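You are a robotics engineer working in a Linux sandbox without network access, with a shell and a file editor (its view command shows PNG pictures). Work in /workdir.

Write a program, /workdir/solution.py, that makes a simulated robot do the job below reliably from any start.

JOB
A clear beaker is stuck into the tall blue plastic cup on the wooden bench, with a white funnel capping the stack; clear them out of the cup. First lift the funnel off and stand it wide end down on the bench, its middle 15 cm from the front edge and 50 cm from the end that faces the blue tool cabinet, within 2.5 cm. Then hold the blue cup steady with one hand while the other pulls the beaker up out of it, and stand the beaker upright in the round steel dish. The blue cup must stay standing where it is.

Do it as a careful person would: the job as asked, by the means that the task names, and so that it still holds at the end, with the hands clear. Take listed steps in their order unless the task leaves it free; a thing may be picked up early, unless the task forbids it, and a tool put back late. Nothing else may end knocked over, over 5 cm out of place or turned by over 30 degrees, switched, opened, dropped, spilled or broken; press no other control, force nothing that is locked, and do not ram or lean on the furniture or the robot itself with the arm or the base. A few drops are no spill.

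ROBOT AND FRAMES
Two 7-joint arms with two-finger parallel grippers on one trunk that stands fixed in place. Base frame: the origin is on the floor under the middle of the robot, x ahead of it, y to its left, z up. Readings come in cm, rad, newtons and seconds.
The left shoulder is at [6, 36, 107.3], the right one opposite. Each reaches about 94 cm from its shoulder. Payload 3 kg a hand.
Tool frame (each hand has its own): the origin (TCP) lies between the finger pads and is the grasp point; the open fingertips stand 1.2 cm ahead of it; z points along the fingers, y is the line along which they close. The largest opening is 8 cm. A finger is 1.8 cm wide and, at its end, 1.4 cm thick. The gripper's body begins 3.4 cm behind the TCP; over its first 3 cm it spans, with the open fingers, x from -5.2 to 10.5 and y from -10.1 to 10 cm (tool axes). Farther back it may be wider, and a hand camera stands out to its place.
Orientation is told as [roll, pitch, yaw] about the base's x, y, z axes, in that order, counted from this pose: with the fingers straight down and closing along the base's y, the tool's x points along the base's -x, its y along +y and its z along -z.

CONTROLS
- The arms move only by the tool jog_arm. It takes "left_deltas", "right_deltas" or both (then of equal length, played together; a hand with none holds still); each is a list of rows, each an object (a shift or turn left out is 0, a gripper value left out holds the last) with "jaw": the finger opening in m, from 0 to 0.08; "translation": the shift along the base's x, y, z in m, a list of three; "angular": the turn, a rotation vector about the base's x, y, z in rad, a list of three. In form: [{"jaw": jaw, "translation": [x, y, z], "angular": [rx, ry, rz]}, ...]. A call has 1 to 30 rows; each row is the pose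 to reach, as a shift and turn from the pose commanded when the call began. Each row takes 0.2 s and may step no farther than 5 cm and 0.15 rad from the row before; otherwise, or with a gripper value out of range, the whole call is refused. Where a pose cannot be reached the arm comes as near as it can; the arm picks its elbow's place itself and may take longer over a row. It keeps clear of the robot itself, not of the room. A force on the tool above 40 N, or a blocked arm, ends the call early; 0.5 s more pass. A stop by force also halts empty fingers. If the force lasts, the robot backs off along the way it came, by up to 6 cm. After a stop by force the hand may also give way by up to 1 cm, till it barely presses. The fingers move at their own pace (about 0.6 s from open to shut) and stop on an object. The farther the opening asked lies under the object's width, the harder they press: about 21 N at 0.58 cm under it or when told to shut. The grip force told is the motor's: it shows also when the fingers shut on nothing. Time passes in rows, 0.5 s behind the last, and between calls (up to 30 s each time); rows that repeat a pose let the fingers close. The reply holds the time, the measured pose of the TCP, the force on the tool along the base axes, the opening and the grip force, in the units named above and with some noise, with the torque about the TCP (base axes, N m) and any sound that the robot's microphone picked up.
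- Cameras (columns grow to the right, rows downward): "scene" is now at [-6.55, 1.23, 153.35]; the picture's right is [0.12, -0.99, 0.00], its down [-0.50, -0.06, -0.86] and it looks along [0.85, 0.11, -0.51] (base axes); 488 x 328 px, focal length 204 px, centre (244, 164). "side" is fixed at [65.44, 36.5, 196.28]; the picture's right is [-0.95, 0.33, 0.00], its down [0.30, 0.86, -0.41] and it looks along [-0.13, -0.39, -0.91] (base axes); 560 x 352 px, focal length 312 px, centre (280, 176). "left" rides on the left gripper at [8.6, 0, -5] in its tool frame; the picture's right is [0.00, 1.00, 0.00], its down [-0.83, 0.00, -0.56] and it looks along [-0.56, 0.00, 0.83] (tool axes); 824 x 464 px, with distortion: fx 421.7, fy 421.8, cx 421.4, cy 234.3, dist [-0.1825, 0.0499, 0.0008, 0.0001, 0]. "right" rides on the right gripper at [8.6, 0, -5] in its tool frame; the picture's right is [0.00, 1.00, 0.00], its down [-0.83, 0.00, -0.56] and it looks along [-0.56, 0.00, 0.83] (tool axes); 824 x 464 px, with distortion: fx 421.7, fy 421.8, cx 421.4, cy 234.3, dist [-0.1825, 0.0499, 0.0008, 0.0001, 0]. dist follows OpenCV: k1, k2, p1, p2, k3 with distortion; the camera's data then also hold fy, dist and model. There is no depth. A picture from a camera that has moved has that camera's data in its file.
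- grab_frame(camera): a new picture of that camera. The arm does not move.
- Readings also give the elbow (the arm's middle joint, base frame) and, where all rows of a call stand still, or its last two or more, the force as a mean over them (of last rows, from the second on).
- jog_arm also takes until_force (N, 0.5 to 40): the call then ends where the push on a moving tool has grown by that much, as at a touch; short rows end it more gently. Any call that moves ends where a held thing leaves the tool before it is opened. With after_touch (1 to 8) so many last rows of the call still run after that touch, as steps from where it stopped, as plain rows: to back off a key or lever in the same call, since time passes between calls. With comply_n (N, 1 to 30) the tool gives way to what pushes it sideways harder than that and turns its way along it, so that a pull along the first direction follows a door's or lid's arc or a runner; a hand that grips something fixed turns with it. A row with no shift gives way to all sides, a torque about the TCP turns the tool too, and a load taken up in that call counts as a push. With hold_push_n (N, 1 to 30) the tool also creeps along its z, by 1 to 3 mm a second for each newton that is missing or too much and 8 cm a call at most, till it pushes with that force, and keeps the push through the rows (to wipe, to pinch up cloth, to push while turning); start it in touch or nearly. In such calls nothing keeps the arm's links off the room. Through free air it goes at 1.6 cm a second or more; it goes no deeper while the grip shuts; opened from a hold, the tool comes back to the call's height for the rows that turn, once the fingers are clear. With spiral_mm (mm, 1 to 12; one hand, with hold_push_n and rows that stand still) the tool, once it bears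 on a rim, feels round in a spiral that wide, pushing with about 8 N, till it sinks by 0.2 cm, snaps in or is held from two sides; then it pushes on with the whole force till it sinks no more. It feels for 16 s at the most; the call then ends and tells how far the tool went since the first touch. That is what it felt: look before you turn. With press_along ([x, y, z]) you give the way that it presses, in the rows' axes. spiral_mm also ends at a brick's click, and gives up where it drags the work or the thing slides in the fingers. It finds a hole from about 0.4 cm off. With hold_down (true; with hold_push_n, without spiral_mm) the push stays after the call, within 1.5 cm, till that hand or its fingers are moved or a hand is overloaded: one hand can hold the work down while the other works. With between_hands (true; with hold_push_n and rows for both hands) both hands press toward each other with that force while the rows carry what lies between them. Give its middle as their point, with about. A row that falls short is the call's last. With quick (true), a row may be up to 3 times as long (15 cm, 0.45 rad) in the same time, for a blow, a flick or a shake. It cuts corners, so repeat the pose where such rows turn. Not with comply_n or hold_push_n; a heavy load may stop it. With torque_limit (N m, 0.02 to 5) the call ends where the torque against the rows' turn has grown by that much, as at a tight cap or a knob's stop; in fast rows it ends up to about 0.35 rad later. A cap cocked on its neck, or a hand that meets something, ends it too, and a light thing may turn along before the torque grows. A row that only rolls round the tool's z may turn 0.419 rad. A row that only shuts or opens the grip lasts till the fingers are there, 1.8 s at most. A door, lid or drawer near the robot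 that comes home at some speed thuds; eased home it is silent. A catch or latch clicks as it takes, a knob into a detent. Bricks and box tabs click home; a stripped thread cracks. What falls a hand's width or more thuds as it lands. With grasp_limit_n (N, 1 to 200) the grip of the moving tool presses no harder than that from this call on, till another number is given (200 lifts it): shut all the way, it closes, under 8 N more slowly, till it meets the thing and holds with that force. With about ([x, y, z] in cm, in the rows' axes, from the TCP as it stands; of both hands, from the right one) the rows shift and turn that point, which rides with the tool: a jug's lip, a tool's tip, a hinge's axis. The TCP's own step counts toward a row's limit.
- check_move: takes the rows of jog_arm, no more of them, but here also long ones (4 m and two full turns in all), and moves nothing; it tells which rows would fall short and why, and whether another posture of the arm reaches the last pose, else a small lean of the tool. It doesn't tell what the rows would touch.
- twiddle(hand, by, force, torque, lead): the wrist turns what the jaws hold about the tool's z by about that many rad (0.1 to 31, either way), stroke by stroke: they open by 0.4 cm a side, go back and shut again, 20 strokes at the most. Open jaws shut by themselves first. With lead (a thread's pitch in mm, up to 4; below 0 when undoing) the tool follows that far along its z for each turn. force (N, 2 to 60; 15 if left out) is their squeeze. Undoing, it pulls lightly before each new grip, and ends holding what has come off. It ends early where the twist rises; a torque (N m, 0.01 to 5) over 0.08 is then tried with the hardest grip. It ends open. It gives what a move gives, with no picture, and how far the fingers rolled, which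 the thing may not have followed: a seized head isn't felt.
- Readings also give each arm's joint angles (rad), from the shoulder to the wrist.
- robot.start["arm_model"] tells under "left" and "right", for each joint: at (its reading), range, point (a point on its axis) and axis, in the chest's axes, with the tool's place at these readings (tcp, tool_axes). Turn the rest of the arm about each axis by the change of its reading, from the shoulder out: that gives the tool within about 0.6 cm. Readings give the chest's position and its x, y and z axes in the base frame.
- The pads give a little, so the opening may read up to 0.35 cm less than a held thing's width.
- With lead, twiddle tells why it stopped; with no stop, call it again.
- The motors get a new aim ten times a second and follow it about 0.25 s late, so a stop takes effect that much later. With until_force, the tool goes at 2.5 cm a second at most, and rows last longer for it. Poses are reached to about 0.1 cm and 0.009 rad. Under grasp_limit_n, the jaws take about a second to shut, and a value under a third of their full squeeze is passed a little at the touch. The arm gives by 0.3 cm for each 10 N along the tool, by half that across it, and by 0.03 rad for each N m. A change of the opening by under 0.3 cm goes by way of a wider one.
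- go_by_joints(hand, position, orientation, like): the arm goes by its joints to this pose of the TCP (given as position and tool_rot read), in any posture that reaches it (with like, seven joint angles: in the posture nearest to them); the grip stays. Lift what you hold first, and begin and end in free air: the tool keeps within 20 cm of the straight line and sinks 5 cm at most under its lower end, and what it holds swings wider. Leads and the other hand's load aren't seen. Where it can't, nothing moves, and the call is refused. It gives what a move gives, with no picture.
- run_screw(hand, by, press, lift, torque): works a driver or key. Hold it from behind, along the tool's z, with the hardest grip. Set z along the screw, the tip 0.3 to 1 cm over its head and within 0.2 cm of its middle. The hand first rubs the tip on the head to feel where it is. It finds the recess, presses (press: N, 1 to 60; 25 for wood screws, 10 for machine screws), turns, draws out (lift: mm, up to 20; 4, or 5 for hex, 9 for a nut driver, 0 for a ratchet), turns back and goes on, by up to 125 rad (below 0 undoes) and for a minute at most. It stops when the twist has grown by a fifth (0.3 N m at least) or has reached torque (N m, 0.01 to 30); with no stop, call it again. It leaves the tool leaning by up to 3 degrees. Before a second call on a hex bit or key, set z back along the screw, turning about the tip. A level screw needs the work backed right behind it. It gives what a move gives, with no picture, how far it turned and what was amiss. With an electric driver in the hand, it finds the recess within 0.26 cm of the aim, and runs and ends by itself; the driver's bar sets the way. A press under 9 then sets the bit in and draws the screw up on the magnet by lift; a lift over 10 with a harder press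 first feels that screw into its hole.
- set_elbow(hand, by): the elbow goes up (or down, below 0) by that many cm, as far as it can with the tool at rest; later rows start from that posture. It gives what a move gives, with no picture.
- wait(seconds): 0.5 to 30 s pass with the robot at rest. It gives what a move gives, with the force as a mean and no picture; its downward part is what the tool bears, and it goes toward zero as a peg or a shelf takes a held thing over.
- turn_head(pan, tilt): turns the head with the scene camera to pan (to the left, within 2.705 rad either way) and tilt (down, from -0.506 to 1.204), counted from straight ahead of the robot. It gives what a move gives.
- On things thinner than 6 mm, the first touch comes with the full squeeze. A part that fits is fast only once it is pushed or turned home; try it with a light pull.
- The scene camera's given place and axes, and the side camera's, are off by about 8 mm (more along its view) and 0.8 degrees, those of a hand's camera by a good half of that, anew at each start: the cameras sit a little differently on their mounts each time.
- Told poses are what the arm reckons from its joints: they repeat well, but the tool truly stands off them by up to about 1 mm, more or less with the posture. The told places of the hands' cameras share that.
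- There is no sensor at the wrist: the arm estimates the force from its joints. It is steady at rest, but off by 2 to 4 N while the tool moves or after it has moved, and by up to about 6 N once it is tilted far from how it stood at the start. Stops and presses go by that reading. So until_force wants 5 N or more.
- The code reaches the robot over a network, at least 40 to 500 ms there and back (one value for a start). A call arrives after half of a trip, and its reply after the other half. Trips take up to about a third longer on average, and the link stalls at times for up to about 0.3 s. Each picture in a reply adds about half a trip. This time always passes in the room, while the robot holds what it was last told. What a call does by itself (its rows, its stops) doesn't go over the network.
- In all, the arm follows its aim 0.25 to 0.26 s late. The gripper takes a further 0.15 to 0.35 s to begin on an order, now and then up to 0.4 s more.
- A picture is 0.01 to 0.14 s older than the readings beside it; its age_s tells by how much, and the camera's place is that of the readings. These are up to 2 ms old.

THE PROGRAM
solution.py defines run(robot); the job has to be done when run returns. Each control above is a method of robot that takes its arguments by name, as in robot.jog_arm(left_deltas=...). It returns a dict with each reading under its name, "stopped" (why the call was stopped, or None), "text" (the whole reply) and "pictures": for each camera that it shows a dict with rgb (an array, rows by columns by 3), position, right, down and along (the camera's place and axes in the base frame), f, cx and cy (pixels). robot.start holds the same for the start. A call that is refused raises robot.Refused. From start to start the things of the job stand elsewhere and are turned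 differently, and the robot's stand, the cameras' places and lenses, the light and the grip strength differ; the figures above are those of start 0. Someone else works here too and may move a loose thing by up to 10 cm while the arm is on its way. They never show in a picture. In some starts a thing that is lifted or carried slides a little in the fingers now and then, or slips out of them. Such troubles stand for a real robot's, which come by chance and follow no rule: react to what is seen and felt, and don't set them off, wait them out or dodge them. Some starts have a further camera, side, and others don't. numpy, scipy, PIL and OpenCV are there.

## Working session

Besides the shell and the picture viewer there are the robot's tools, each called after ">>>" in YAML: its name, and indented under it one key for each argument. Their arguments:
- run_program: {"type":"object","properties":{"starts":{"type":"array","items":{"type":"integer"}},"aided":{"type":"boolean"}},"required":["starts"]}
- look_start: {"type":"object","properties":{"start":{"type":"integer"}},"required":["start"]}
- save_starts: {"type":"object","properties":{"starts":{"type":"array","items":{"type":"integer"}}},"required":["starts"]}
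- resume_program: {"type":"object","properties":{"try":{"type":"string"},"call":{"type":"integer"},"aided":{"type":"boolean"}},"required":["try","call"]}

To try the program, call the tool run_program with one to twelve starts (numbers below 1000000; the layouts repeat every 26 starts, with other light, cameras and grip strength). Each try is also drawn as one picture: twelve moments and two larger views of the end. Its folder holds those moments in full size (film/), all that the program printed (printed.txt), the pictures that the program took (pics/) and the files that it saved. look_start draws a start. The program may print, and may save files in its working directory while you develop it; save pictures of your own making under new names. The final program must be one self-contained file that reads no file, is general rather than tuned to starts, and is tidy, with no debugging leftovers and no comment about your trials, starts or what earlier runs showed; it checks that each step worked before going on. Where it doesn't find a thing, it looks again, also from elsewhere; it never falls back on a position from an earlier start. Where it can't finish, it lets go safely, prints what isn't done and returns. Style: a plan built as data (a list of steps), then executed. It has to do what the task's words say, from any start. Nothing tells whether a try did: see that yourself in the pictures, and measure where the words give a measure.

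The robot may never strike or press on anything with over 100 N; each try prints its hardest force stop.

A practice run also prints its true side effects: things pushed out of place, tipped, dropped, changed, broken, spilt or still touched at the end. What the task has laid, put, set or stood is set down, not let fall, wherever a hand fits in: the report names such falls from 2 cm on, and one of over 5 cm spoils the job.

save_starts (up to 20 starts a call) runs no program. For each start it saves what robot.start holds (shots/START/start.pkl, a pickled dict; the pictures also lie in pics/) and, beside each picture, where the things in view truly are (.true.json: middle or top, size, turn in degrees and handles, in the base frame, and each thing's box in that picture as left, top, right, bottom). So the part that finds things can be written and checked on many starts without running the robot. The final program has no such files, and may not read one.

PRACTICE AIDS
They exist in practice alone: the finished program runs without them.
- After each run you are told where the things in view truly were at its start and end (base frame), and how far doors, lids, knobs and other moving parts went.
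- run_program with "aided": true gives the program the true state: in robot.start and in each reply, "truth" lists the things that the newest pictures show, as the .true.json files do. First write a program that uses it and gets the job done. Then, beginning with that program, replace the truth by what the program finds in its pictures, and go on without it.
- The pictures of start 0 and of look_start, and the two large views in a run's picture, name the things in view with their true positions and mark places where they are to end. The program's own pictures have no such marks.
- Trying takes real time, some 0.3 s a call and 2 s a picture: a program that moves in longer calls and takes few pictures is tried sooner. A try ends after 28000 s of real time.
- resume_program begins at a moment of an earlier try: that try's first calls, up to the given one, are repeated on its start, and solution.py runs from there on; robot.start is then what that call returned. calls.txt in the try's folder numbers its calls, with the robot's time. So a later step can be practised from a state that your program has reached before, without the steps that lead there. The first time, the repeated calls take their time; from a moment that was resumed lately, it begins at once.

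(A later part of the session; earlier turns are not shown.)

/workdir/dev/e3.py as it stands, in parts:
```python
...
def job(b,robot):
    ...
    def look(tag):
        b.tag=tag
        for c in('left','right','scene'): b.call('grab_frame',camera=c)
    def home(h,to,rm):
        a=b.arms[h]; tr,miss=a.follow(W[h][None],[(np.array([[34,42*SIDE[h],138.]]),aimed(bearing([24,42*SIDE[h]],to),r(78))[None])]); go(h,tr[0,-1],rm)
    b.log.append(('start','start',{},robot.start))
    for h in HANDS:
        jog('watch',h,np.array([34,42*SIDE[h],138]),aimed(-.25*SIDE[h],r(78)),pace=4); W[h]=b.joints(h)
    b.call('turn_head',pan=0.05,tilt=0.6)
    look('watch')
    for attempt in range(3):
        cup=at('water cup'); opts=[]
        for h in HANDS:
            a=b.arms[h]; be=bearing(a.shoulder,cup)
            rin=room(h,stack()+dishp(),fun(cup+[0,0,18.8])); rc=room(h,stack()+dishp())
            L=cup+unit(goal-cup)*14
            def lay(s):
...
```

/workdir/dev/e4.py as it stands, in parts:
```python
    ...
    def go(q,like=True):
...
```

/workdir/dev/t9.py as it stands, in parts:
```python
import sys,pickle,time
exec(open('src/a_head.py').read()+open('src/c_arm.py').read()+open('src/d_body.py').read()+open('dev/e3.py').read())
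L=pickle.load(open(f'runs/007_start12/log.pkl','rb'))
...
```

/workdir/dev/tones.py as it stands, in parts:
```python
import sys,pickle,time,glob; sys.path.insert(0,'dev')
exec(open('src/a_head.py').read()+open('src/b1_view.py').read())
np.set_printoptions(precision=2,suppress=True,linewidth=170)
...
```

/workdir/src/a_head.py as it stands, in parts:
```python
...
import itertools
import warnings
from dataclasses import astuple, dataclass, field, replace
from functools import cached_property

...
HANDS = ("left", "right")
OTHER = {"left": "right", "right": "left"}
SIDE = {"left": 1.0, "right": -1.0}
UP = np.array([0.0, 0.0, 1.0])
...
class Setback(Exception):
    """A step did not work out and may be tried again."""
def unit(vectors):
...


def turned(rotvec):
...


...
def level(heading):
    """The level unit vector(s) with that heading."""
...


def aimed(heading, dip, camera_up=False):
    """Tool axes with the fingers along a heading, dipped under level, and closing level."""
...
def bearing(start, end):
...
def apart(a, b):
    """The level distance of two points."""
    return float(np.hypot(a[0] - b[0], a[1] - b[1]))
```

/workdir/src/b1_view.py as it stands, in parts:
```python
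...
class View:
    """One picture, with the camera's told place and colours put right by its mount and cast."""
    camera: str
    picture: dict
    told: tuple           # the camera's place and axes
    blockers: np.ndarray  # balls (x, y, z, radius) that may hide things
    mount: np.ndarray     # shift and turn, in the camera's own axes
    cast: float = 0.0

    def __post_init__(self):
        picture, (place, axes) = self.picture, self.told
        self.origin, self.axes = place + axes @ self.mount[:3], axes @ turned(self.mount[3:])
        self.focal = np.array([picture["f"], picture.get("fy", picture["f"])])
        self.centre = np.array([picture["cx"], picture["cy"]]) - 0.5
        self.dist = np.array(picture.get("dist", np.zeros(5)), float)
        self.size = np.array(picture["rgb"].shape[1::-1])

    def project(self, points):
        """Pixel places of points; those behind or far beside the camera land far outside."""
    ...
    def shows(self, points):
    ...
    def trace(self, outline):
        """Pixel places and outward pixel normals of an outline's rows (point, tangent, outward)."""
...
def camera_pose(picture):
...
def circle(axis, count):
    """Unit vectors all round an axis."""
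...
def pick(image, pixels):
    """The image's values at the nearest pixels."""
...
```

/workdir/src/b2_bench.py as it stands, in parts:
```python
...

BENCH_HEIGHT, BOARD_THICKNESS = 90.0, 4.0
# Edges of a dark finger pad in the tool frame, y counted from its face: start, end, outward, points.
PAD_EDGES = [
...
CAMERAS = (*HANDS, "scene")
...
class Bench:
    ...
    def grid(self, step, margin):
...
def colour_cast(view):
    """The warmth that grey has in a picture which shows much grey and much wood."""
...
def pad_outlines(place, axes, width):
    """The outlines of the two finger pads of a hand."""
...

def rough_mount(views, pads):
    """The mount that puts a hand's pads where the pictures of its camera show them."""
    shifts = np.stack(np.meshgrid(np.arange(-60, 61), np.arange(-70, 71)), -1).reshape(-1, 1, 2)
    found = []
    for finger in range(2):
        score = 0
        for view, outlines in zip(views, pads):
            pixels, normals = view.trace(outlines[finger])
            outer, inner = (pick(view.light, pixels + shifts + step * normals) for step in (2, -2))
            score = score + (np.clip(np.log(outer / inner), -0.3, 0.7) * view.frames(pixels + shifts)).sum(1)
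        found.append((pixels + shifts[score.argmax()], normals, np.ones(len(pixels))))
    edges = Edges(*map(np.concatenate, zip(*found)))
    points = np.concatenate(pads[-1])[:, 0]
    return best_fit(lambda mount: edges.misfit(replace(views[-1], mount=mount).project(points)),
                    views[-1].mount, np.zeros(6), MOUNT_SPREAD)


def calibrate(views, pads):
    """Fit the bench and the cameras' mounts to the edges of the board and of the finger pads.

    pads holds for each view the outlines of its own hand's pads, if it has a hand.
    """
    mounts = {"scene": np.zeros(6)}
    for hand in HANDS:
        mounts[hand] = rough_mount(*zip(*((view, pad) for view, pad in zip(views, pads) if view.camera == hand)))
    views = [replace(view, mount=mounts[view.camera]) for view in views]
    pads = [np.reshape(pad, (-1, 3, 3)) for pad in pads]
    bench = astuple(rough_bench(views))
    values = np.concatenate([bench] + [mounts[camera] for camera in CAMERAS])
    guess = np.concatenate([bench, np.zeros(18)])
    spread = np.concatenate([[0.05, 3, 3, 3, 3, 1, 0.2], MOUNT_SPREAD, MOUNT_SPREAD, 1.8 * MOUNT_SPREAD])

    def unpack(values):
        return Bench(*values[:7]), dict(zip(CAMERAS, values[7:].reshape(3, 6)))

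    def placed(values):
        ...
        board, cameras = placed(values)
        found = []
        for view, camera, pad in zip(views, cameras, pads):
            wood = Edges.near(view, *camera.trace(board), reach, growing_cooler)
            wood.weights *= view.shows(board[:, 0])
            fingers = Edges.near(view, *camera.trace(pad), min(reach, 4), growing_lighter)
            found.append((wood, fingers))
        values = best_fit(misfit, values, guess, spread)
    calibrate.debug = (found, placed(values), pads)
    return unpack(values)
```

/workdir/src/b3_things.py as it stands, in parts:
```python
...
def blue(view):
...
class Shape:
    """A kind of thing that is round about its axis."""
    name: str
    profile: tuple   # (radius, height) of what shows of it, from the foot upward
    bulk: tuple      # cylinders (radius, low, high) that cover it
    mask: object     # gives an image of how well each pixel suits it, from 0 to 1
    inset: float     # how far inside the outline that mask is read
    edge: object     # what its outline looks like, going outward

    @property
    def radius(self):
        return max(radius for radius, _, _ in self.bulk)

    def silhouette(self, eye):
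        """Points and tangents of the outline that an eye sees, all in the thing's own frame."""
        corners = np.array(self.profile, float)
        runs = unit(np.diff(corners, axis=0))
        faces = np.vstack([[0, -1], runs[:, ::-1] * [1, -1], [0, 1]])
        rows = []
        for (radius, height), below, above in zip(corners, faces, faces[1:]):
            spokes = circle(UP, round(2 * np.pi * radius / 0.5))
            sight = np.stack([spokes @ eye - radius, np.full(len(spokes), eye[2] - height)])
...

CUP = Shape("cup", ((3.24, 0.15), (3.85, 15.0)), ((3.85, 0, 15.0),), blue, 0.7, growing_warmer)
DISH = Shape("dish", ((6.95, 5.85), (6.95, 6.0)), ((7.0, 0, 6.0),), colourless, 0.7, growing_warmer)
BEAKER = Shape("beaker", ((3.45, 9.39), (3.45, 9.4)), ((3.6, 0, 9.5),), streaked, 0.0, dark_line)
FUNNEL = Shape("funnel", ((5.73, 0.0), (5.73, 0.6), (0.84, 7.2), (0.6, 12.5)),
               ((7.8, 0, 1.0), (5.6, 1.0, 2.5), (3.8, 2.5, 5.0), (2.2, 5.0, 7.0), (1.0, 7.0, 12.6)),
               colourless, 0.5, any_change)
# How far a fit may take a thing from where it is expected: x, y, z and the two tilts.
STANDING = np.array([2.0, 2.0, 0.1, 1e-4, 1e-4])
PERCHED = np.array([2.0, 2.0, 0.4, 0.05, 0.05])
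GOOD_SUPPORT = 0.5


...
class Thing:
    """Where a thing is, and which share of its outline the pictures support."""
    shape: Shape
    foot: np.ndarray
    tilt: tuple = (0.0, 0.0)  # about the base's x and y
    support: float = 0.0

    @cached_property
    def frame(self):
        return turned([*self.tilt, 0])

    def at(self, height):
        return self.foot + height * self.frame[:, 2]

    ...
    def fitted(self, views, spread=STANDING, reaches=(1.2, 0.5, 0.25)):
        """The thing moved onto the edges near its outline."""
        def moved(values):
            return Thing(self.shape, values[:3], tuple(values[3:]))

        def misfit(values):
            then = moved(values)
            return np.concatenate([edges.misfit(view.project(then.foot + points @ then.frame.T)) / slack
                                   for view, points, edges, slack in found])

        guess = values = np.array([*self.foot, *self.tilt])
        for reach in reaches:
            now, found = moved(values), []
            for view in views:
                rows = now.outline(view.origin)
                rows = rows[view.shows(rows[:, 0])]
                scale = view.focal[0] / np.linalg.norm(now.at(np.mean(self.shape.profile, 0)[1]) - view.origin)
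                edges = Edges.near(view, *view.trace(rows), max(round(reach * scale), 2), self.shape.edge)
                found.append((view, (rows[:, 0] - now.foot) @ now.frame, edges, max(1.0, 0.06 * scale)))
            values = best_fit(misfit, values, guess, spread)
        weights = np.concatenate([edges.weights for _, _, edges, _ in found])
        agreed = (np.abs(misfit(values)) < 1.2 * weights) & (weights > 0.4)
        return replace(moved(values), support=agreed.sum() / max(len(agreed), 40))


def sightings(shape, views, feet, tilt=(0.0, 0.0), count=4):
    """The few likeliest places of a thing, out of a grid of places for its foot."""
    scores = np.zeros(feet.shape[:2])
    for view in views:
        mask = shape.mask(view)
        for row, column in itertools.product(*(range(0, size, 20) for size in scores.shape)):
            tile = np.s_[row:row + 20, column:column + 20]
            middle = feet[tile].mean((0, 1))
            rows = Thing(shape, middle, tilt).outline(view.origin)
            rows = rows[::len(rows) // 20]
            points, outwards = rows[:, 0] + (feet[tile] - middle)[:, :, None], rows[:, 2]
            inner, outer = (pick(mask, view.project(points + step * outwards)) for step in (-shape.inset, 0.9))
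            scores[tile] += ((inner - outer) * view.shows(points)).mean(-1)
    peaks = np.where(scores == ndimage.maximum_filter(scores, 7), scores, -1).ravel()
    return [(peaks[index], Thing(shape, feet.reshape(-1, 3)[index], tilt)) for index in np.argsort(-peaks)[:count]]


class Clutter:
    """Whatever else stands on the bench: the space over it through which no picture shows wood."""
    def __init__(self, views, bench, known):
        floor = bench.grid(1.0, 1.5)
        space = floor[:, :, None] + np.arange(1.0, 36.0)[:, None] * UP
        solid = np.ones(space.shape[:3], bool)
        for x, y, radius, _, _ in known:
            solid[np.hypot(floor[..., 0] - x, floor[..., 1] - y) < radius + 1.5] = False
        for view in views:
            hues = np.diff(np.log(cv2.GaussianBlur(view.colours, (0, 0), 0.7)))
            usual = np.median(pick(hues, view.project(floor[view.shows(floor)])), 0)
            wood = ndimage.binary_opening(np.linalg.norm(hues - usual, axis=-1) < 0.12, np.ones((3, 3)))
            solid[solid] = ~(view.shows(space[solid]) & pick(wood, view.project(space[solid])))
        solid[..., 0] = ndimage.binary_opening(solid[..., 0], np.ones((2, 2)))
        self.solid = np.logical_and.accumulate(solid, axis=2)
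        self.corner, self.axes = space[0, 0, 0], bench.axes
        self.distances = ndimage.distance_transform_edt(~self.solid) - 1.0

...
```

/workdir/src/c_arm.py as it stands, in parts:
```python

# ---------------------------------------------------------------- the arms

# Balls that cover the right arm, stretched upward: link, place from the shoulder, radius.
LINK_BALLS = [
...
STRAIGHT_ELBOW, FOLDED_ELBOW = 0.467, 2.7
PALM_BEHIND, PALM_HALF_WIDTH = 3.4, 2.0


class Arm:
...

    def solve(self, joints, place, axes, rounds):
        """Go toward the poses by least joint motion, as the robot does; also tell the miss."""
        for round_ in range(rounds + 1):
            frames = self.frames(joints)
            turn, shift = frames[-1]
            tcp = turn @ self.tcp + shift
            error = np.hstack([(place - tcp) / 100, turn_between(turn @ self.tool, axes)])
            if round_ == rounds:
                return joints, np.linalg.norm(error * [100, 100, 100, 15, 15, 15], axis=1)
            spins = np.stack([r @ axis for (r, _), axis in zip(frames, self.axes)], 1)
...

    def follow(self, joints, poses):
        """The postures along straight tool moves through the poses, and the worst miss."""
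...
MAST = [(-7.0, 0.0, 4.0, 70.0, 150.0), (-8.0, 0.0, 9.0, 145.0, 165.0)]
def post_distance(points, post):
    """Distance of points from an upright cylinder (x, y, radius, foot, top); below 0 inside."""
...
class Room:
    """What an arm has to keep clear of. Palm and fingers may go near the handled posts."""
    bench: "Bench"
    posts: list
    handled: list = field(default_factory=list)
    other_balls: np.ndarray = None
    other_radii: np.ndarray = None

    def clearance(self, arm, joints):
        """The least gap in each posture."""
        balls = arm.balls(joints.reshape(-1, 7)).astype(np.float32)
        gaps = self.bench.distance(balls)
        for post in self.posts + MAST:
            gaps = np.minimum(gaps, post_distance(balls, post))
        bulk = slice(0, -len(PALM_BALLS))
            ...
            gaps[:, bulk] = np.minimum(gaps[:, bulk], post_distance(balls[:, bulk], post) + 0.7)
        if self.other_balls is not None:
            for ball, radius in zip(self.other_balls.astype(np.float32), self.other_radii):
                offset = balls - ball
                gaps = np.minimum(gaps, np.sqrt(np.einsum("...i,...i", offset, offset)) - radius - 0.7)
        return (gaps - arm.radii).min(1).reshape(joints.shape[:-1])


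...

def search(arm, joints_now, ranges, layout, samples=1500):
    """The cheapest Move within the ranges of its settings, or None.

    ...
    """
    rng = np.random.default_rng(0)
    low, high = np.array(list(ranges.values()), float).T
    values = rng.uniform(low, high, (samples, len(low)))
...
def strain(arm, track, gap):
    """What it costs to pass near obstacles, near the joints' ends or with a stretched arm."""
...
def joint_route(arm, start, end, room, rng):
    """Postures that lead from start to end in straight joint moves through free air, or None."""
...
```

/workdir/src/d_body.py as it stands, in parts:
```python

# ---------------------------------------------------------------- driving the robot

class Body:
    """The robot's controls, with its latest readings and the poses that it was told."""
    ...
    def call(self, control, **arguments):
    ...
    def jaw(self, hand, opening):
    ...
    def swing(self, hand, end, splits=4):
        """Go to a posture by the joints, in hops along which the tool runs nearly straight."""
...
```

```bash
cd /workdir && python - <<'E'
def sub(path,*pairs):
    s=open(path).read()
    for a,b in pairs:
        assert s.count(a)==1,(path,a,s.count(a))
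        s=s.replace(a,b)
    open(path,'w').write(s)
sub('src/a_head.py',("import warnings\n","import warnings\nfrom collections import Counter\n"),("astuple, dataclass, field, replace","astuple, dataclass, replace"),
 ('''    return float(np.hypot(a[0] - b[0], a[1] - b[1]))

''','''    return float(np.hypot(a[0] - b[0], a[1] - b[1]))
'''))
sub('src/b1_view.py',('''    mount: np.ndarray     # shift and turn, in the camera's own axes
    cast: float = 0.0
''','''    pads: np.ndarray      # the outlines of the finger pads of the camera's own hand
    mount: np.ndarray     # shift and turn, in the camera's own axes
    cast: float
'''))
sub('src/b2_bench.py',
('''def rough_mount(views, pads):''','''def rough_mount(views):'''),
('''        for view, outlines in zip(views, pads):
            pixels, normals = view.trace(outlines[finger])''','''        for view in views:
            pixels, normals = view.trace(view.pads[finger])'''),
("np.concatenate(pads[-1])[:, 0]","np.concatenate(views[-1].pads)[:, 0]"),
('''def calibrate(views, pads):
    """Fit the bench and the cameras' mounts to the edges of the board and of the finger pads.

    pads holds for each view the outlines of its own hand's pads, if it has a hand.
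    """''','''def calibrate(views):
    """Fit the bench and the cameras' mounts to the edges of the board and of the finger pads."""'''),
("rough_mount(*zip(*((view, pad) for view, pad in zip(views, pads) if view.camera == hand)))","rough_mount([view for view in views if view.camera == hand])"),
("pads = [np.reshape(pad, (-1, 3, 3)) for pad in pads]","pads = [view.pads.reshape(-1, 3, 3) for view in views]"),
("    calibrate.debug = (found, placed(values), pads)\n",""),
('''    return unpack(values)
''','''    return unpack(values)


def funnel_place(bench, views):
    """The place that the job gives the funnel, measured from the end with the blue cabinet."""
    blueness = []
    for edge, outward in ((bench.right, -1), (bench.left, 1)):
        beside = bench.place(np.linspace(bench.front, bench.back, 12)[:, None], edge + outward * np.arange(8, 40, 4))
        points = (beside - np.arange(0, 50, 10)[:, None, None, None] * UP).reshape(-1, 3)
        blueness.append(sum((blue(view)[..., None] * 1)[..., 0].dtype.type(0) for view in []) + sum(
            (pick(blue(view), view.project(points)) * view.shows(points)).mean() for view in views))
    if max(blueness) < 0.1 + 2 * min(blueness):
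        raise Setback("the blue cabinet was not found")
    leftward = bench.right + FROM_CABINET_END if blueness[0] > blueness[1] else bench.left - FROM_CABINET_END
    return bench.place(bench.front + FROM_FRONT_EDGE, leftward)
'''.replace("sum((blue(view)[..., None] * 1)[..., 0].dtype.type(0) for view in []) + sum(\n            (pick","sum((pick").replace("view.shows(points)).mean() for view in views))","view.shows(points)).mean()\n                            for view in views))")),
("BENCH_HEIGHT, BOARD_THICKNESS = 90.0, 4.0\n","FROM_FRONT_EDGE, FROM_CABINET_END = 15.0, 50.0\nBENCH_HEIGHT, BOARD_THICKNESS = 90.0, 4.0\n"))
sub('src/b3_things.py',
('''    edge: object     # what its outline looks like, going outward
''','''    edge: object     # what its outline looks like, going outward
    enough: float    # the share of its outline that has to be seen
'''),
("blue, 0.7, growing_warmer)","blue, 0.7, growing_warmer, 0.45)"),
("colourless, 0.7, growing_warmer)","colourless, 0.7, growing_warmer, 0.45)"),
("streaked, 0.0, dark_line)","streaked, 0.0, dark_line, 0.35)"),
("colourless, 0.5, any_change)","colourless, 0.5, any_change, 0.52)"),
("GOOD_SUPPORT = 0.5\n","BEAKER_IN_CUP, FUNNEL_ON_STACK, DISH_FLOOR = 12.5, 19.0, 0.35  # heights of feet over the bench\n"),
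('''    def at(self, height):''','''    @property
    def seen(self):
        return self.support > self.shape.enough

    def at(self, height):'''),
("    return [(peaks[index], Thing(shape, feet.reshape(-1, 3)[index], tilt)) for index in np.argsort(-peaks)[:count]]\n",
'''    return [Thing(shape, feet.reshape(-1, 3)[index], tilt) for index in np.argsort(-peaks)[:count]]


def find(shape, views, bench, perches=()):
    """Look for a thing on its perches, then all over the bench."""
    found = [Thing(shape, foot).fitted(views, PERCHED) for foot in perches]
    if not any(thing.seen for thing in found):
        found = [thing.fitted(views) for thing in sightings(shape, views, bench.grid(1.0, 1.0))]
    best = max(found, key=lambda thing: thing.support)
    if not best.seen:
        raise Setback(f"the {shape.name} was not found")
    return best


def find_all(views, bench):
    cup, dish = find(CUP, views, bench), find(DISH, views, bench)
    funnel = find(FUNNEL, views, bench, [cup.at(FUNNEL_ON_STACK)])
    if funnel.foot[2] > cup.at(BEAKER_IN_CUP)[2]:
        beaker = Thing(BEAKER, cup.at(BEAKER_IN_CUP))
    else:
        beaker = find(BEAKER, views, bench, [cup.at(BEAKER_IN_CUP), dish.at(DISH_FLOOR)])
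    return {thing.shape: thing for thing in (cup, dish, funnel, beaker)}
'''),
("self.solid = np.logical_and.accumulate(solid, axis=2)\n        self.corner","self.corner"),
("~self.solid)","~np.logical_and.accumulate(solid, axis=2))"))
sub('src/c_arm.py',
('''    bench: "Bench"
    posts: list
    handled: list = field(default_factory=list)
    other_balls: np.ndarray = None
    other_radii: np.ndarray = None
''','''    bench: Bench
    clutter: Clutter
    posts: list
    handled: list
    other_arm: np.ndarray  # its balls (x, y, z, radius)

    def distance(self, points):
        """Distance of points from what stands on the bench, the handled posts aside."""
        return np.min([self.clutter.distance(points)] + [post_distance(points, post) for post in self.posts], 0)
'''),
('''        gaps = self.bench.distance(balls)
        for post in self.posts + MAST:
''','''        gaps = np.minimum(self.bench.distance(balls), self.distance(balls))
        for post in MAST:
'''),
('''        if self.other_balls is not None:
            for ball, radius in zip(self.other_balls.astype(np.float32), self.other_radii):
                offset = balls - ball
                gaps = np.minimum(gaps, np.sqrt(np.einsum("...i,...i", offset, offset)) - radius - 0.7)
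''','''        for ball in self.other_arm.astype(np.float32):
            offset = balls - ball[:3]
            gaps = np.minimum(gaps, np.sqrt(np.einsum("...i,...i", offset, offset)) - ball[3] - 0.7)
'''),
('''    def solve(self, joints''','''    def bulk(self, joints):
        """The balls (x, y, z, radius) of one posture."""
        return np.column_stack([self.balls(joints[None])[0], self.radii])

    def solve(self, joints'''),
("PALM_BEHIND, PALM_HALF_WIDTH = 3.4, 2.0\n",""),
("def search(arm, joints_now, ranges, layout, samples=1500):","def search(arm, joints_now, ranges, layout, rng, samples=1500):"),
("    rng = np.random.default_rng(0)\n",""),
("\n# ---------------------------------------------------------------- the arms","\n\n# ---------------------------------------------------------------- the arms"))
sub('src/d_body.py',("\n# ---------------------------------------------------------------- driving","\n\n# ---------------------------------------------------------------- driving"))
E
cat >> src/d_body.py <<'E'


# Balls that cover a finger, in the tool frame with y counted from its face.
FINGER_BALLS = [(0.7, 0.3, 1.45), (1.0, -0.8, 1.5), (1.6, -2.2, 1.6), (2.2, -3.4, 1.6)]


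class Eyes:
    """Takes pictures, and knows how each camera sits on its mount and tints what it sees."""

    def __init__(self, body):
        self.body = body
        self.mounts, self.casts = dict.fromkeys(CAMERAS, np.zeros(6)), dict.fromkeys(CAMERAS, 0.0)
        self.seats = {}
        pictures = body.robot.start["pictures"]
        for hand in HANDS:
            (tcp, tool), (place, axes) = body.pose(hand), camera_pose(pictures[hand])
            self.seats[hand] = (place - tcp) @ tool, tool.T @ axes
        self.first_views = [self.view(hand, pictures[hand]) for hand in HANDS]

    def view(self, camera, picture, loads=()):
        """A View of a picture taken in the present posture. loads are the things in the hands."""
        body, told, pads = self.body, camera_pose(picture), np.zeros((0, 3, 3))
        balls = [(*thing.at(height), radius + 0.7) for thing in loads
                 for radius, low, high in thing.shape.bulk for height in np.arange(low + 1, high, 3.5)]
        for hand in HANDS:
            if hand == camera:
                (tcp, tool), (place, axes), width = body.pose(hand), self.seats[hand], body.width(hand)
                told, pads = (tcp + tool @ place, tool @ axes), pad_outlines(tcp, tool, width)
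                balls += [(*tcp + tool @ [0, side * (y + width / 2), z], radius)
                          for y, z, radius in FINGER_BALLS for side in (-1, 1)]
            else:
                balls += list(body.arms[hand].bulk(body.joints(hand)) + [0, 0, 0, 0.5])
        return View(camera, picture, told, np.array(balls), pads, self.mounts[camera], self.casts[camera])

    def look(self, cameras=CAMERAS, loads=()):
        self.body.call("wait", seconds=0.5)
        return [self.view(camera, self.body.call("grab_frame", camera=camera)["pictures"][camera], loads)
                for camera in cameras]

    def size_up(self, views):
        """Set the cameras right by views of the whole bench, and give the bench."""
        self.casts = {view.camera: colour_cast(view) for view in views}
        bench, self.mounts = calibrate(self.set_right(self.first_views + views))
        return bench

    def set_right(self, views):
        return [replace(view, mount=self.mounts[view.camera], cast=self.casts[view.camera]) for view in views]
E
cat > src/e_job.py <<'E'


# ---------------------------------------------------------------- gripping and carrying

OPEN, SHUT = 8.0, 0.0
HEADROOM = 2.5  # kept round a carried thing


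@dataclass
class Grasp:
    """One way to take a thing, or an array of them."""
    height: object  # of the TCP over the thing's foot
    short: object   # how far the TCP stays short of its axis
    stages: list    # the halts on the way out: (back along the fingers, up)
    cost: object


def by_the_spout(dip):
    return Grasp(np.full_like(dip, 10.3), np.zeros_like(dip), [(10.0, 0.0)], (dip - 1.1) ** 2)


def under_the_rim(dip):
    """As deep as the palm allows."""
    short = 0.75 * np.cos(dip)
    depth = np.minimum((3.0 - (3.55 - short) * np.cos(dip)) / np.sin(dip), 2.5)
    return Grasp(9.5 - depth, short, [(9.0, 0.0)], (dip - 1.25) ** 2)


def round_the_side(dip, height, spare, stand_off):
    """With the palm just clear of the wall, and as low and level as can be."""
    short = 3.95 - 3.4 * np.cos(dip) + 2.0 * np.sin(dip) + spare
    return Grasp(height, short, [(7.0, 0.0), (stand_off, 6.0)], 0.1 * height + 3 * dip + 2 * spare - 0.06 * stand_off)


@dataclass(frozen=True)
class Grip:
    """How a kind of thing is taken."""
    style: object  # gives the Grasp for settings within the ranges
    ranges: dict
    widths: tuple  # the least and the most that the opening reads on it
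    near: tuple    # the things that palm and fingers have to come near

    def grasp(self, settings):
        return self.style(**{name: settings[name] for name in self.ranges})

    def stance(self, settings):
        """The tool's pose in the frame of the thing."""
        grasp, heading = self.grasp(settings), settings["heading"]
        place = np.multiply.outer(grasp.height, UP) - np.expand_dims(grasp.short, -1) * level(heading)
        return place, aimed(heading, settings["dip"], settings["camera"] > 0)

    def way_out(self, settings, place, axes):
        return [(place - np.expand_dims(back, -1) * axes[..., 2] + up * UP, axes)
                for back, up in self.grasp(settings).stages]


GRIPS = {
    FUNNEL: Grip(by_the_spout, {"dip": np.radians([20, 90])}, (0.8, 2.6), (FUNNEL,)),
    BEAKER: Grip(under_the_rim, {"dip": np.radians([30, 90])}, (6.3, 7.7), (BEAKER, CUP, DISH)),
    CUP: Grip(round_the_side, {"dip": np.radians([0, 18]), "height": (6.5, 12.5), "spare": (0, 0.6),
                               "stand_off": (9, 16)}, (6.3, 7.8), (CUP, BEAKER))}


@dataclass
class Hold:
    """A thing in a hand: its foot and axis in the tool frame, and the opening when it was gripped."""
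    hand: str
    foot: np.ndarray
    axis: np.ndarray
    width: float


def tool_pose(stance, foot, frame):
    """The tool's pose for a stance on a thing with that foot and frame."""
    place, axes = stance
    return foot + (frame @ place[..., None])[..., 0], frame @ axes


def skyline(thing, goal, room):
    """The low way of a thing's foot over all that stands between: (share of the way, foot)."""
    shares = np.linspace(0, 1, 30)
    feet = thing.foot + shares[:, None] * (goal - thing.foot)
    feet[:, 2] = room.bench.top + HEADROOM
    feet[0, 2] = thing.foot[2] + HEADROOM * (thing.foot[2] < room.bench.top + HEADROOM)
    sole = np.concatenate([part * thing.shape.radius * circle(UP, 16) for part in (0.3, 0.65, 1.0)])
    for _ in range(80):
        feet[room.distance(feet[:, None] + sole).min(1) < HEADROOM, 2] += 0.5
    corners = [0]
    while corners[-1] < len(feet) - 1:
        ahead = np.arange(len(feet) - 1, corners[-1], -1)
        slopes = (feet[ahead, 2] - feet[corners[-1], 2]) / (ahead - corners[-1])
        corners.append(ahead[np.argmax(slopes)])
    return list(zip(shares[corners], feet[corners]))


def carry_poses(stance, thing, way, goal, turn):
    """Tool poses: lifted, along the way while turning by so much, set down, and backed off."""
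    poses = [tool_pose(stance, way[0][1], thing.frame)]
    poses += [tool_pose(stance, foot, turned(np.multiply.outer(share * turn, UP)))
              for share, foot in way[1:] + [(1.0, goal)]]
    place, axes = poses[-1]
    return poses + [(place - 9.0 * axes[..., 2], axes)]


# ---------------------------------------------------------------- the job

# Where the left hand looks over the bench from (the right one mirrors it): place, heading, dip,
# and the head's pan and tilt.
LOOKOUTS = [((34, 42, 138), -0.25, 1.36, 0.05, 0.6),
            ((40, 30, 142), -0.75, 1.40, 0.3, 0.65),
            ((30, 54, 136), -0.45, 1.25, -0.3, 0.65)]


def lookout_pose(hand, lookout, facing=None):
    place, heading, dip, _, _ = lookout
    place = np.multiply(place, [1, SIDE[hand], 1])
    return place, aimed(heading * SIDE[hand] if facing is None else bearing(place, facing), dip)


def cheapest(moves, what):
    moves = [move for move in moves if move]
    if not moves:
        raise Setback(f"no way was found to {what}")
    return min(moves, key=lambda move: move.cost)


class Job:
    """What is known of the bench and the things, and the actions that the plan is made of."""

    def __init__(self, robot):
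        self.body = Body(robot)
        self.eyes = Eyes(self.body)
        self.rng = np.random.default_rng(0)
        self.homes = {hand: self.body.joints(hand) for hand in HANDS}
        self.bench = self.clutter = self.funnel_place = None
        self.things, self.holds = {}, {}
        self.exits = {hand: [] for hand in HANDS}  # shifts in the tool frame that lead back to free air

    # ---- what is known

    def goal(self, shape):
        """Where a thing's foot is to end; the funnel's place yields a little to a cup beside it."""
        if shape is BEAKER:
            return np.append(self.things[DISH].foot[:2], self.bench.top + DISH_FLOOR)
        away = (self.funnel_place - self.things[CUP].foot) * [1, 1, 0]
        return self.funnel_place + unit(away) * np.clip(12.5 - np.linalg.norm(away), 0, 0.7)

    def astray(self, shape):
        thing = self.things.get(shape)
        return (thing is None or np.hypot(*thing.tilt) > 0.13
                or np.linalg.norm(thing.foot - self.goal(shape)) > (2.0 if shape is BEAKER else 1.0))

    def holding(self, shape):
        return shape in self.holds

    def beaker_in_cup(self):
        return apart(self.things[BEAKER].foot, self.things[CUP].foot) < 2.0

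    def free_hands(self):
        return [hand for hand in HANDS if all(hold.hand != hand for hold in self.holds.values())]

    def room(self, hand, near=(), without=(), other_joints=None):
        def posts(shapes):
            return [post for shape in shapes if shape not in without for post in self.things[shape].posts()]

        other = OTHER[hand]
        joints = self.body.joints(other) if other_joints is None else other_joints
        return Room(self.bench, self.clutter, posts(set(self.things) - set(near)), posts(near),
                    self.body.arms[other].bulk(joints))

    # ---- looking

    def survey(self):
        """Find everything with both hands out of the way; where that fails, look from elsewhere."""
        for lookout in LOOKOUTS:
            for hand in HANDS:
                self.retire(hand, lookout)
            self.body.call("turn_head", pan=lookout[3], tilt=lookout[4])
            try:
                return self.take_stock(self.eyes.look())
            except Setback as setback:
                failure = setback
        raise failure

    def take_stock(self, views):
        if self.funnel_place is None:
            self.bench = self.eyes.size_up(views)
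            views = self.eyes.set_right(views)
            self.funnel_place = funnel_place(self.bench, views)
        self.things = find_all(views, self.bench)
        if self.beaker_in_cup():
            foot = np.append(self.things[CUP].foot[:2], self.things[BEAKER].foot[2])
            self.things[BEAKER] = Thing(BEAKER, foot)
        known = [post for thing in self.things.values() for post in thing.posts()]
        self.clutter = Clutter(views, self.bench, known)

    def check(self, *shapes):
        self.survey()
        for shape in filter(self.astray, shapes):
            raise Setback(f"the {shape.name} does not stand where it should")

    def look_closely(self, shape, hand):
        """Make sure from near by that a thing is still there, and measure it anew."""
        before = self.things[shape]
        perched = before.foot[2] > self.bench.top + 2
        now = before.fitted(self.eyes.look(CAMERAS if perched else [hand]), PERCHED if perched else STANDING)
        if not now.seen or (not perched and apart(now.foot, before.foot) > 1.5):
            raise Setback(f"the {shape.name} is no longer seen where it was")
        self.things[shape] = now
        if shape is CUP:
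            beaker = self.things[BEAKER]
            self.things[BEAKER] = replace(beaker, foot=np.append(now.foot[:2], beaker.foot[2]))

    def dish_has_moved(self):
        views = self.eyes.look(loads=[self.things[shape] for shape in self.holds])
        before = self.things[DISH]
        now = before.fitted(views)
        if now.seen and apart(now.foot, before.foot) < 0.7:
            return False
        self.things[DISH] = find(DISH, views, self.bench)
        return True

    # ---- moving

    def travel(self, hand, posture):
        start = self.body.joints(hand)
        if np.abs(posture - start).max() > 0.1:
            route = joint_route(self.body.arms[hand], start, posture, self.room(hand), self.rng)
            if route is None:
                raise Setback(f"no free way was found for the {hand} arm")
            for stop in route:
                self.body.swing(hand, stop)

    def retire(self, hand, lookout=LOOKOUTS[0], facing=None):
        """Take an empty hand up to a lookout."""
        place, axes = lookout_pose(hand, lookout, facing)
        if self.clutter is None:
            self.move(hand, place, axes, pace=4.0)
        else:
            track, _ = self.body.arms[hand].follow(self.homes[hand][None], [(place[None], axes[None])])
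            self.travel(hand, track[0, -1])

    def jog(self, hand, place, axes=None, **options):
        """Move straight and keep track of what the hand holds. Tell why it stopped early."""
        stopped = self.body.jog(hand, place, axes, **options)
        tcp, tool = self.body.told[hand]
        for shape, hold in list(self.holds.items()):
            if hold.hand == hand:
                axis = tool @ hold.axis
                tilt = unit(np.cross(UP, axis)) * np.arccos(np.clip(axis[2], -1, 1))
                self.things[shape] = Thing(shape, tcp + tool @ hold.foot, tuple(tilt[:2]))
                if self.body.width(hand) < GRIPS[shape].widths[0]:
                    del self.holds[shape]
                    raise Setback(f"the {shape.name} has left the fingers")
        return stopped

    def move(self, hand, place, axes=None, **options):
        stopped = self.jog(hand, place, axes, **options)
        if stopped or np.linalg.norm(self.body.pose(hand)[0] - place) > 0.6:
            raise Setback(f"the {hand} hand did not arrive: {stopped or 'it fell short'}")

    def back_out(self, hand):
        """Open the hand and take it back the way it came."""
        self.holds = {shape: hold for shape, hold in self.holds.items() if hold.hand != hand}
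        if self.exits[hand]:
            self.body.jaw(hand, OPEN)
        while self.exits[hand]:
            place, axes = self.body.told[hand]
            self.jog(hand, place + axes @ self.exits[hand].pop(), pace=1.5)

    # ---- gripping

    def plan_grip(self, hand, shape, other_joints=None):
        """The best Move onto a thing; one that is to be carried must also get to its goal."""
        grip, thing, arm = GRIPS[shape], self.things[shape], self.body.arms[hand]
        ahead = bearing(arm.shoulder, thing.foot)
        ranges = {**grip.ranges, "heading": (ahead - 1.6, ahead + 1.6), "camera": (-1, 1)}
        room = self.room(hand, grip.near, other_joints=other_joints)
        if shape is not CUP:
            ranges["turn"] = (-1.6, 1.6)
            goal = self.goal(shape)
            way = skyline(thing, goal, self.room(hand, without=[shape]))
            later = self.room(hand, grip.near, [shape], self.homes[OTHER[hand]] if self.holds else None)

        def layout(settings):
            stance = grip.stance(settings)
            key = tool_pose(stance, thing.foot, thing.frame)
            ways = [(grip.way_out(settings, *key), room)]
            if shape is not CUP:
                poses = carry_poses(stance, thing, way, goal, settings["turn"])
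                ways += [(poses[:1], room), (poses, later)]
            return key, ways, grip.grasp(settings).cost

        return search(arm, self.body.joints(hand), ranges, layout, self.rng)

    def grip(self, shape, move):
        """Go round a thing with the open hand, looking at it from each halt, and shut the hand."""
        grip, hand = GRIPS[shape], move.hand

        def poses():
            thing = self.things[shape]
            key = tool_pose(grip.stance(move.settings), thing.foot, thing.frame)
            return [key] + grip.way_out(move.settings, *key)

        self.travel(hand, move.entry)
        for stage in reversed(range(len(poses()) - 1)):
            if shape is not BEAKER:
                self.look_closely(shape, hand)
            (place, axes), (halt, _) = poses()[stage:stage + 2]
            self.exits[hand].append((halt - place) @ axes)
            self.feel_in(hand, halt, place, axes)
        width = self.body.jaw(hand, SHUT)
        if not grip.widths[0] < width < grip.widths[1]:
            raise Setback(f"the fingers did not shut on the {shape.name}")
        (tcp, tool), thing = self.body.told[hand], self.things[shape]
        self.holds[shape] = Hold(hand, (thing.foot - tcp) @ tool * [1, 0, 1] + (thing.foot - tcp) @ tool * [0, 1, 0],
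                                 thing.frame[:, 2] @ tool, width)

    def feel_in(self, hand, halt, place, axes):
        """Go from a halt to a place; where a finger touches, try again a little to either side."""
        for aside in np.multiply.outer([0.0, 0.2, -0.2], axes[:, 1]):
            self.move(hand, halt + aside, axes, pace=1.5)
            if not self.jog(hand, place + aside, axes, pace=1.2, until_force=9):
                return
        raise Setback(f"the {hand} hand met something on its way in")

    def take(self, shape):
        moves = [self.plan_grip(hand, shape) for hand in self.free_hands()]
        self.grip(shape, cheapest(moves, f"take the {shape.name}"))

    def hold_cup(self):
        """Hold the cup so that the other hand has room to pull the beaker out."""
        moves = []
        for hand in HANDS:
            pull = self.plan_grip(OTHER[hand], BEAKER)
            hold = pull and self.plan_grip(hand, CUP, pull.joints)
            moves.append(hold and replace(hold, cost=hold.cost + pull.cost))
        self.grip(CUP, cheapest(moves, "hold the cup and take the beaker"))

    def leave_cup(self):
        hand = self.holds[CUP].hand
        self.back_out(hand)
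        self.retire(hand, facing=self.things[DISH].foot)

    # ---- carrying

    def lift(self, shape):
        """Lift a held thing straight up, clear of what it rested in or on."""
        hand, thing = self.holds[shape].hand, self.things[shape]
        (_, clear), *_ = skyline(thing, thing.foot, self.room(hand, without=[shape]))
        self.move(hand, self.body.told[hand][0] + clear - thing.foot, pace=0.8)
        cup = self.holds.get(CUP)
        if cup and abs(self.body.width(cup.hand) - cup.width) > 0.25:
            self.set_down(shape, thing.foot)
            raise Setback("the cup came along with the beaker")

    def plan_carry(self, shape, goal):
        """The tool poses that bring a held thing over a goal, or None."""
        hand, thing = self.holds[shape].hand, self.things[shape]
        arm, (tcp, tool) = self.body.arms[hand], self.body.told[hand]
        turns = np.linspace(-2.4, 2.4, 49)
        stance = (np.tile((tcp - thing.foot) @ thing.frame, (len(turns), 1)),
                  np.tile(thing.frame.T @ tool, (len(turns), 1, 1)))
        poses = carry_poses(stance, thing, skyline(thing, goal, self.room(hand, without=[shape])), goal, turns)
        track, miss = arm.follow(np.tile(self.body.joints(hand), (len(turns), 1)), poses)
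        gap = self.room(hand, GRIPS[shape].near, [shape]).clearance(arm, track).min(1)
        sound = (miss < 0.2) & (gap > 0)
        best = np.argmin(strain(arm, track, gap) + 5 * miss + 0.2 * np.abs(turns) + 100 * ~sound)
        return [(place[best], axes[best]) for place, axes in poses[:-2]] if sound[best] else None

    def carry(self, shape, goals):
        """Bring a held thing over the first of the goals that the arm gets to, and tell which."""
        for goal in goals:
            poses = self.plan_carry(shape, goal)
            if poses:
                for pose in poses:
                    self.move(self.holds[shape].hand, *pose, pace=2.5)
                return goal
        raise Setback(f"no way was found to carry the {shape.name}")

    def set_down(self, shape, goal):
        """Lower a held thing till it is felt to rest, and let go."""
        hand = self.holds[shape].hand
        rest = self.body.told[hand][0] + (goal - self.things[shape].foot) * UP
        self.move(hand, rest + HEADROOM * UP, pace=1.5, until_force=12)
        over = np.inf
        for _ in range(4):
            if not self.jog(hand, rest - 1.5 * UP, pace=0.6, until_force=6):
                break
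            before, over = over, self.things[shape].foot[2] - goal[2]
            if over < 0.4 or before - over < 0.2:
                return self.back_out(hand)
        raise Setback(f"the {shape.name} was not felt to come to rest")

    def stand(self, shape):
        for _ in range(4):
            goal = self.carry(shape, [self.goal(shape)])
            if shape is not BEAKER or not self.dish_has_moved():
                return self.set_down(shape, goal)
        raise Setback("the dish was not found at rest")

    def let_go_safely(self):
        """Stand what is carried on a free part of the bench, and take both hands back."""
        for shape in [shape for shape in self.holds if shape is not CUP]:
            hand, thing = self.holds[shape].hand, self.things[shape]
            places = self.bench.grid(4.0, 10.0).reshape(-1, 3)
            places = places[self.room(hand, without=[shape]).distance(places + UP) > shape.radius + 6]
            nearest = sorted(places, key=lambda place: apart(place, thing.foot))
            self.set_down(shape, self.carry(shape, nearest[:60:3]))
        for hand in HANDS:
            self.back_out(hand)


# ---------------------------------------------------------------- the plan

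@dataclass(frozen=True)
class Step:
    """An action of the job with its arguments, done only where its condition holds."""
    name: str
    action: tuple
    condition: tuple = ()


PLAN = [
    Step("find the things", (Job.survey,)),
    Step("grip the funnel", (Job.take, FUNNEL), (Job.astray, FUNNEL)),
    Step("lift the funnel off", (Job.lift, FUNNEL), (Job.holding, FUNNEL)),
    Step("stand the funnel on its place", (Job.stand, FUNNEL), (Job.holding, FUNNEL)),
    Step("check the funnel", (Job.check, FUNNEL)),
    Step("hold the cup steady", (Job.hold_cup,), (Job.beaker_in_cup,)),
    Step("grip the beaker", (Job.take, BEAKER), (Job.astray, BEAKER)),
    Step("pull the beaker out", (Job.lift, BEAKER), (Job.holding, BEAKER)),
    Step("let go of the cup", (Job.leave_cup,), (Job.holding, CUP)),
    Step("stand the beaker in the dish", (Job.stand, BEAKER), (Job.holding, BEAKER)),
    Step("check the whole job", (Job.check, FUNNEL, BEAKER))]
TRIES_PER_STEP = 4


def execute(job):
    """Go through the plan; after a setback, let go and begin again from what is then seen."""
    setbacks = Counter()
    while max(setbacks.values(), default=0) < TRIES_PER_STEP:
        name = "let go safely"
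        try:
            job.let_go_safely()
            for step in PLAN:
                name, (action, *arguments) = step.name, step.action
                if not step.condition or step.condition[0](job, *step.condition[1:]):
                    action(job, *arguments)
            return True
        except Setback as setback:
            print(f"Could not {name}: {setback}.")
            setbacks[name] += 1
    return False


def run(robot):
    job = Job(robot)
    if execute(job):
        print("The funnel stands on its place and the beaker in the dish.")
        return
    job.let_go_safely()
    print("Not done")
E
sed -n '/^def funnel_place/,$p' src/b2_bench.py
```

```text
def funnel_place(bench, views):
    """The place that the job gives the funnel, measured from the end with the blue cabinet."""
    blueness = []
    for edge, outward in ((bench.right, -1), (bench.left, 1)):
        beside = bench.place(np.linspace(bench.front, bench.back, 12)[:, None], edge + outward * np.arange(8, 40, 4))
        points = (beside - np.arange(0, 50, 10)[:, None, None, None] * UP).reshape(-1, 3)
        blueness.append(sum((pick(blue(view), view.project(points)) * view.shows(points)).mean()
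                            for view in views))
    if max(blueness) < 0.1 + 2 * min(blueness):
        raise Setback("the blue cabinet was not found")
    leftward = bench.right + FROM_CABINET_END if blueness[0] > blueness[1] else bench.left - FROM_CABINET_END
    return bench.place(bench.front + FROM_FRONT_EDGE, leftward)
```

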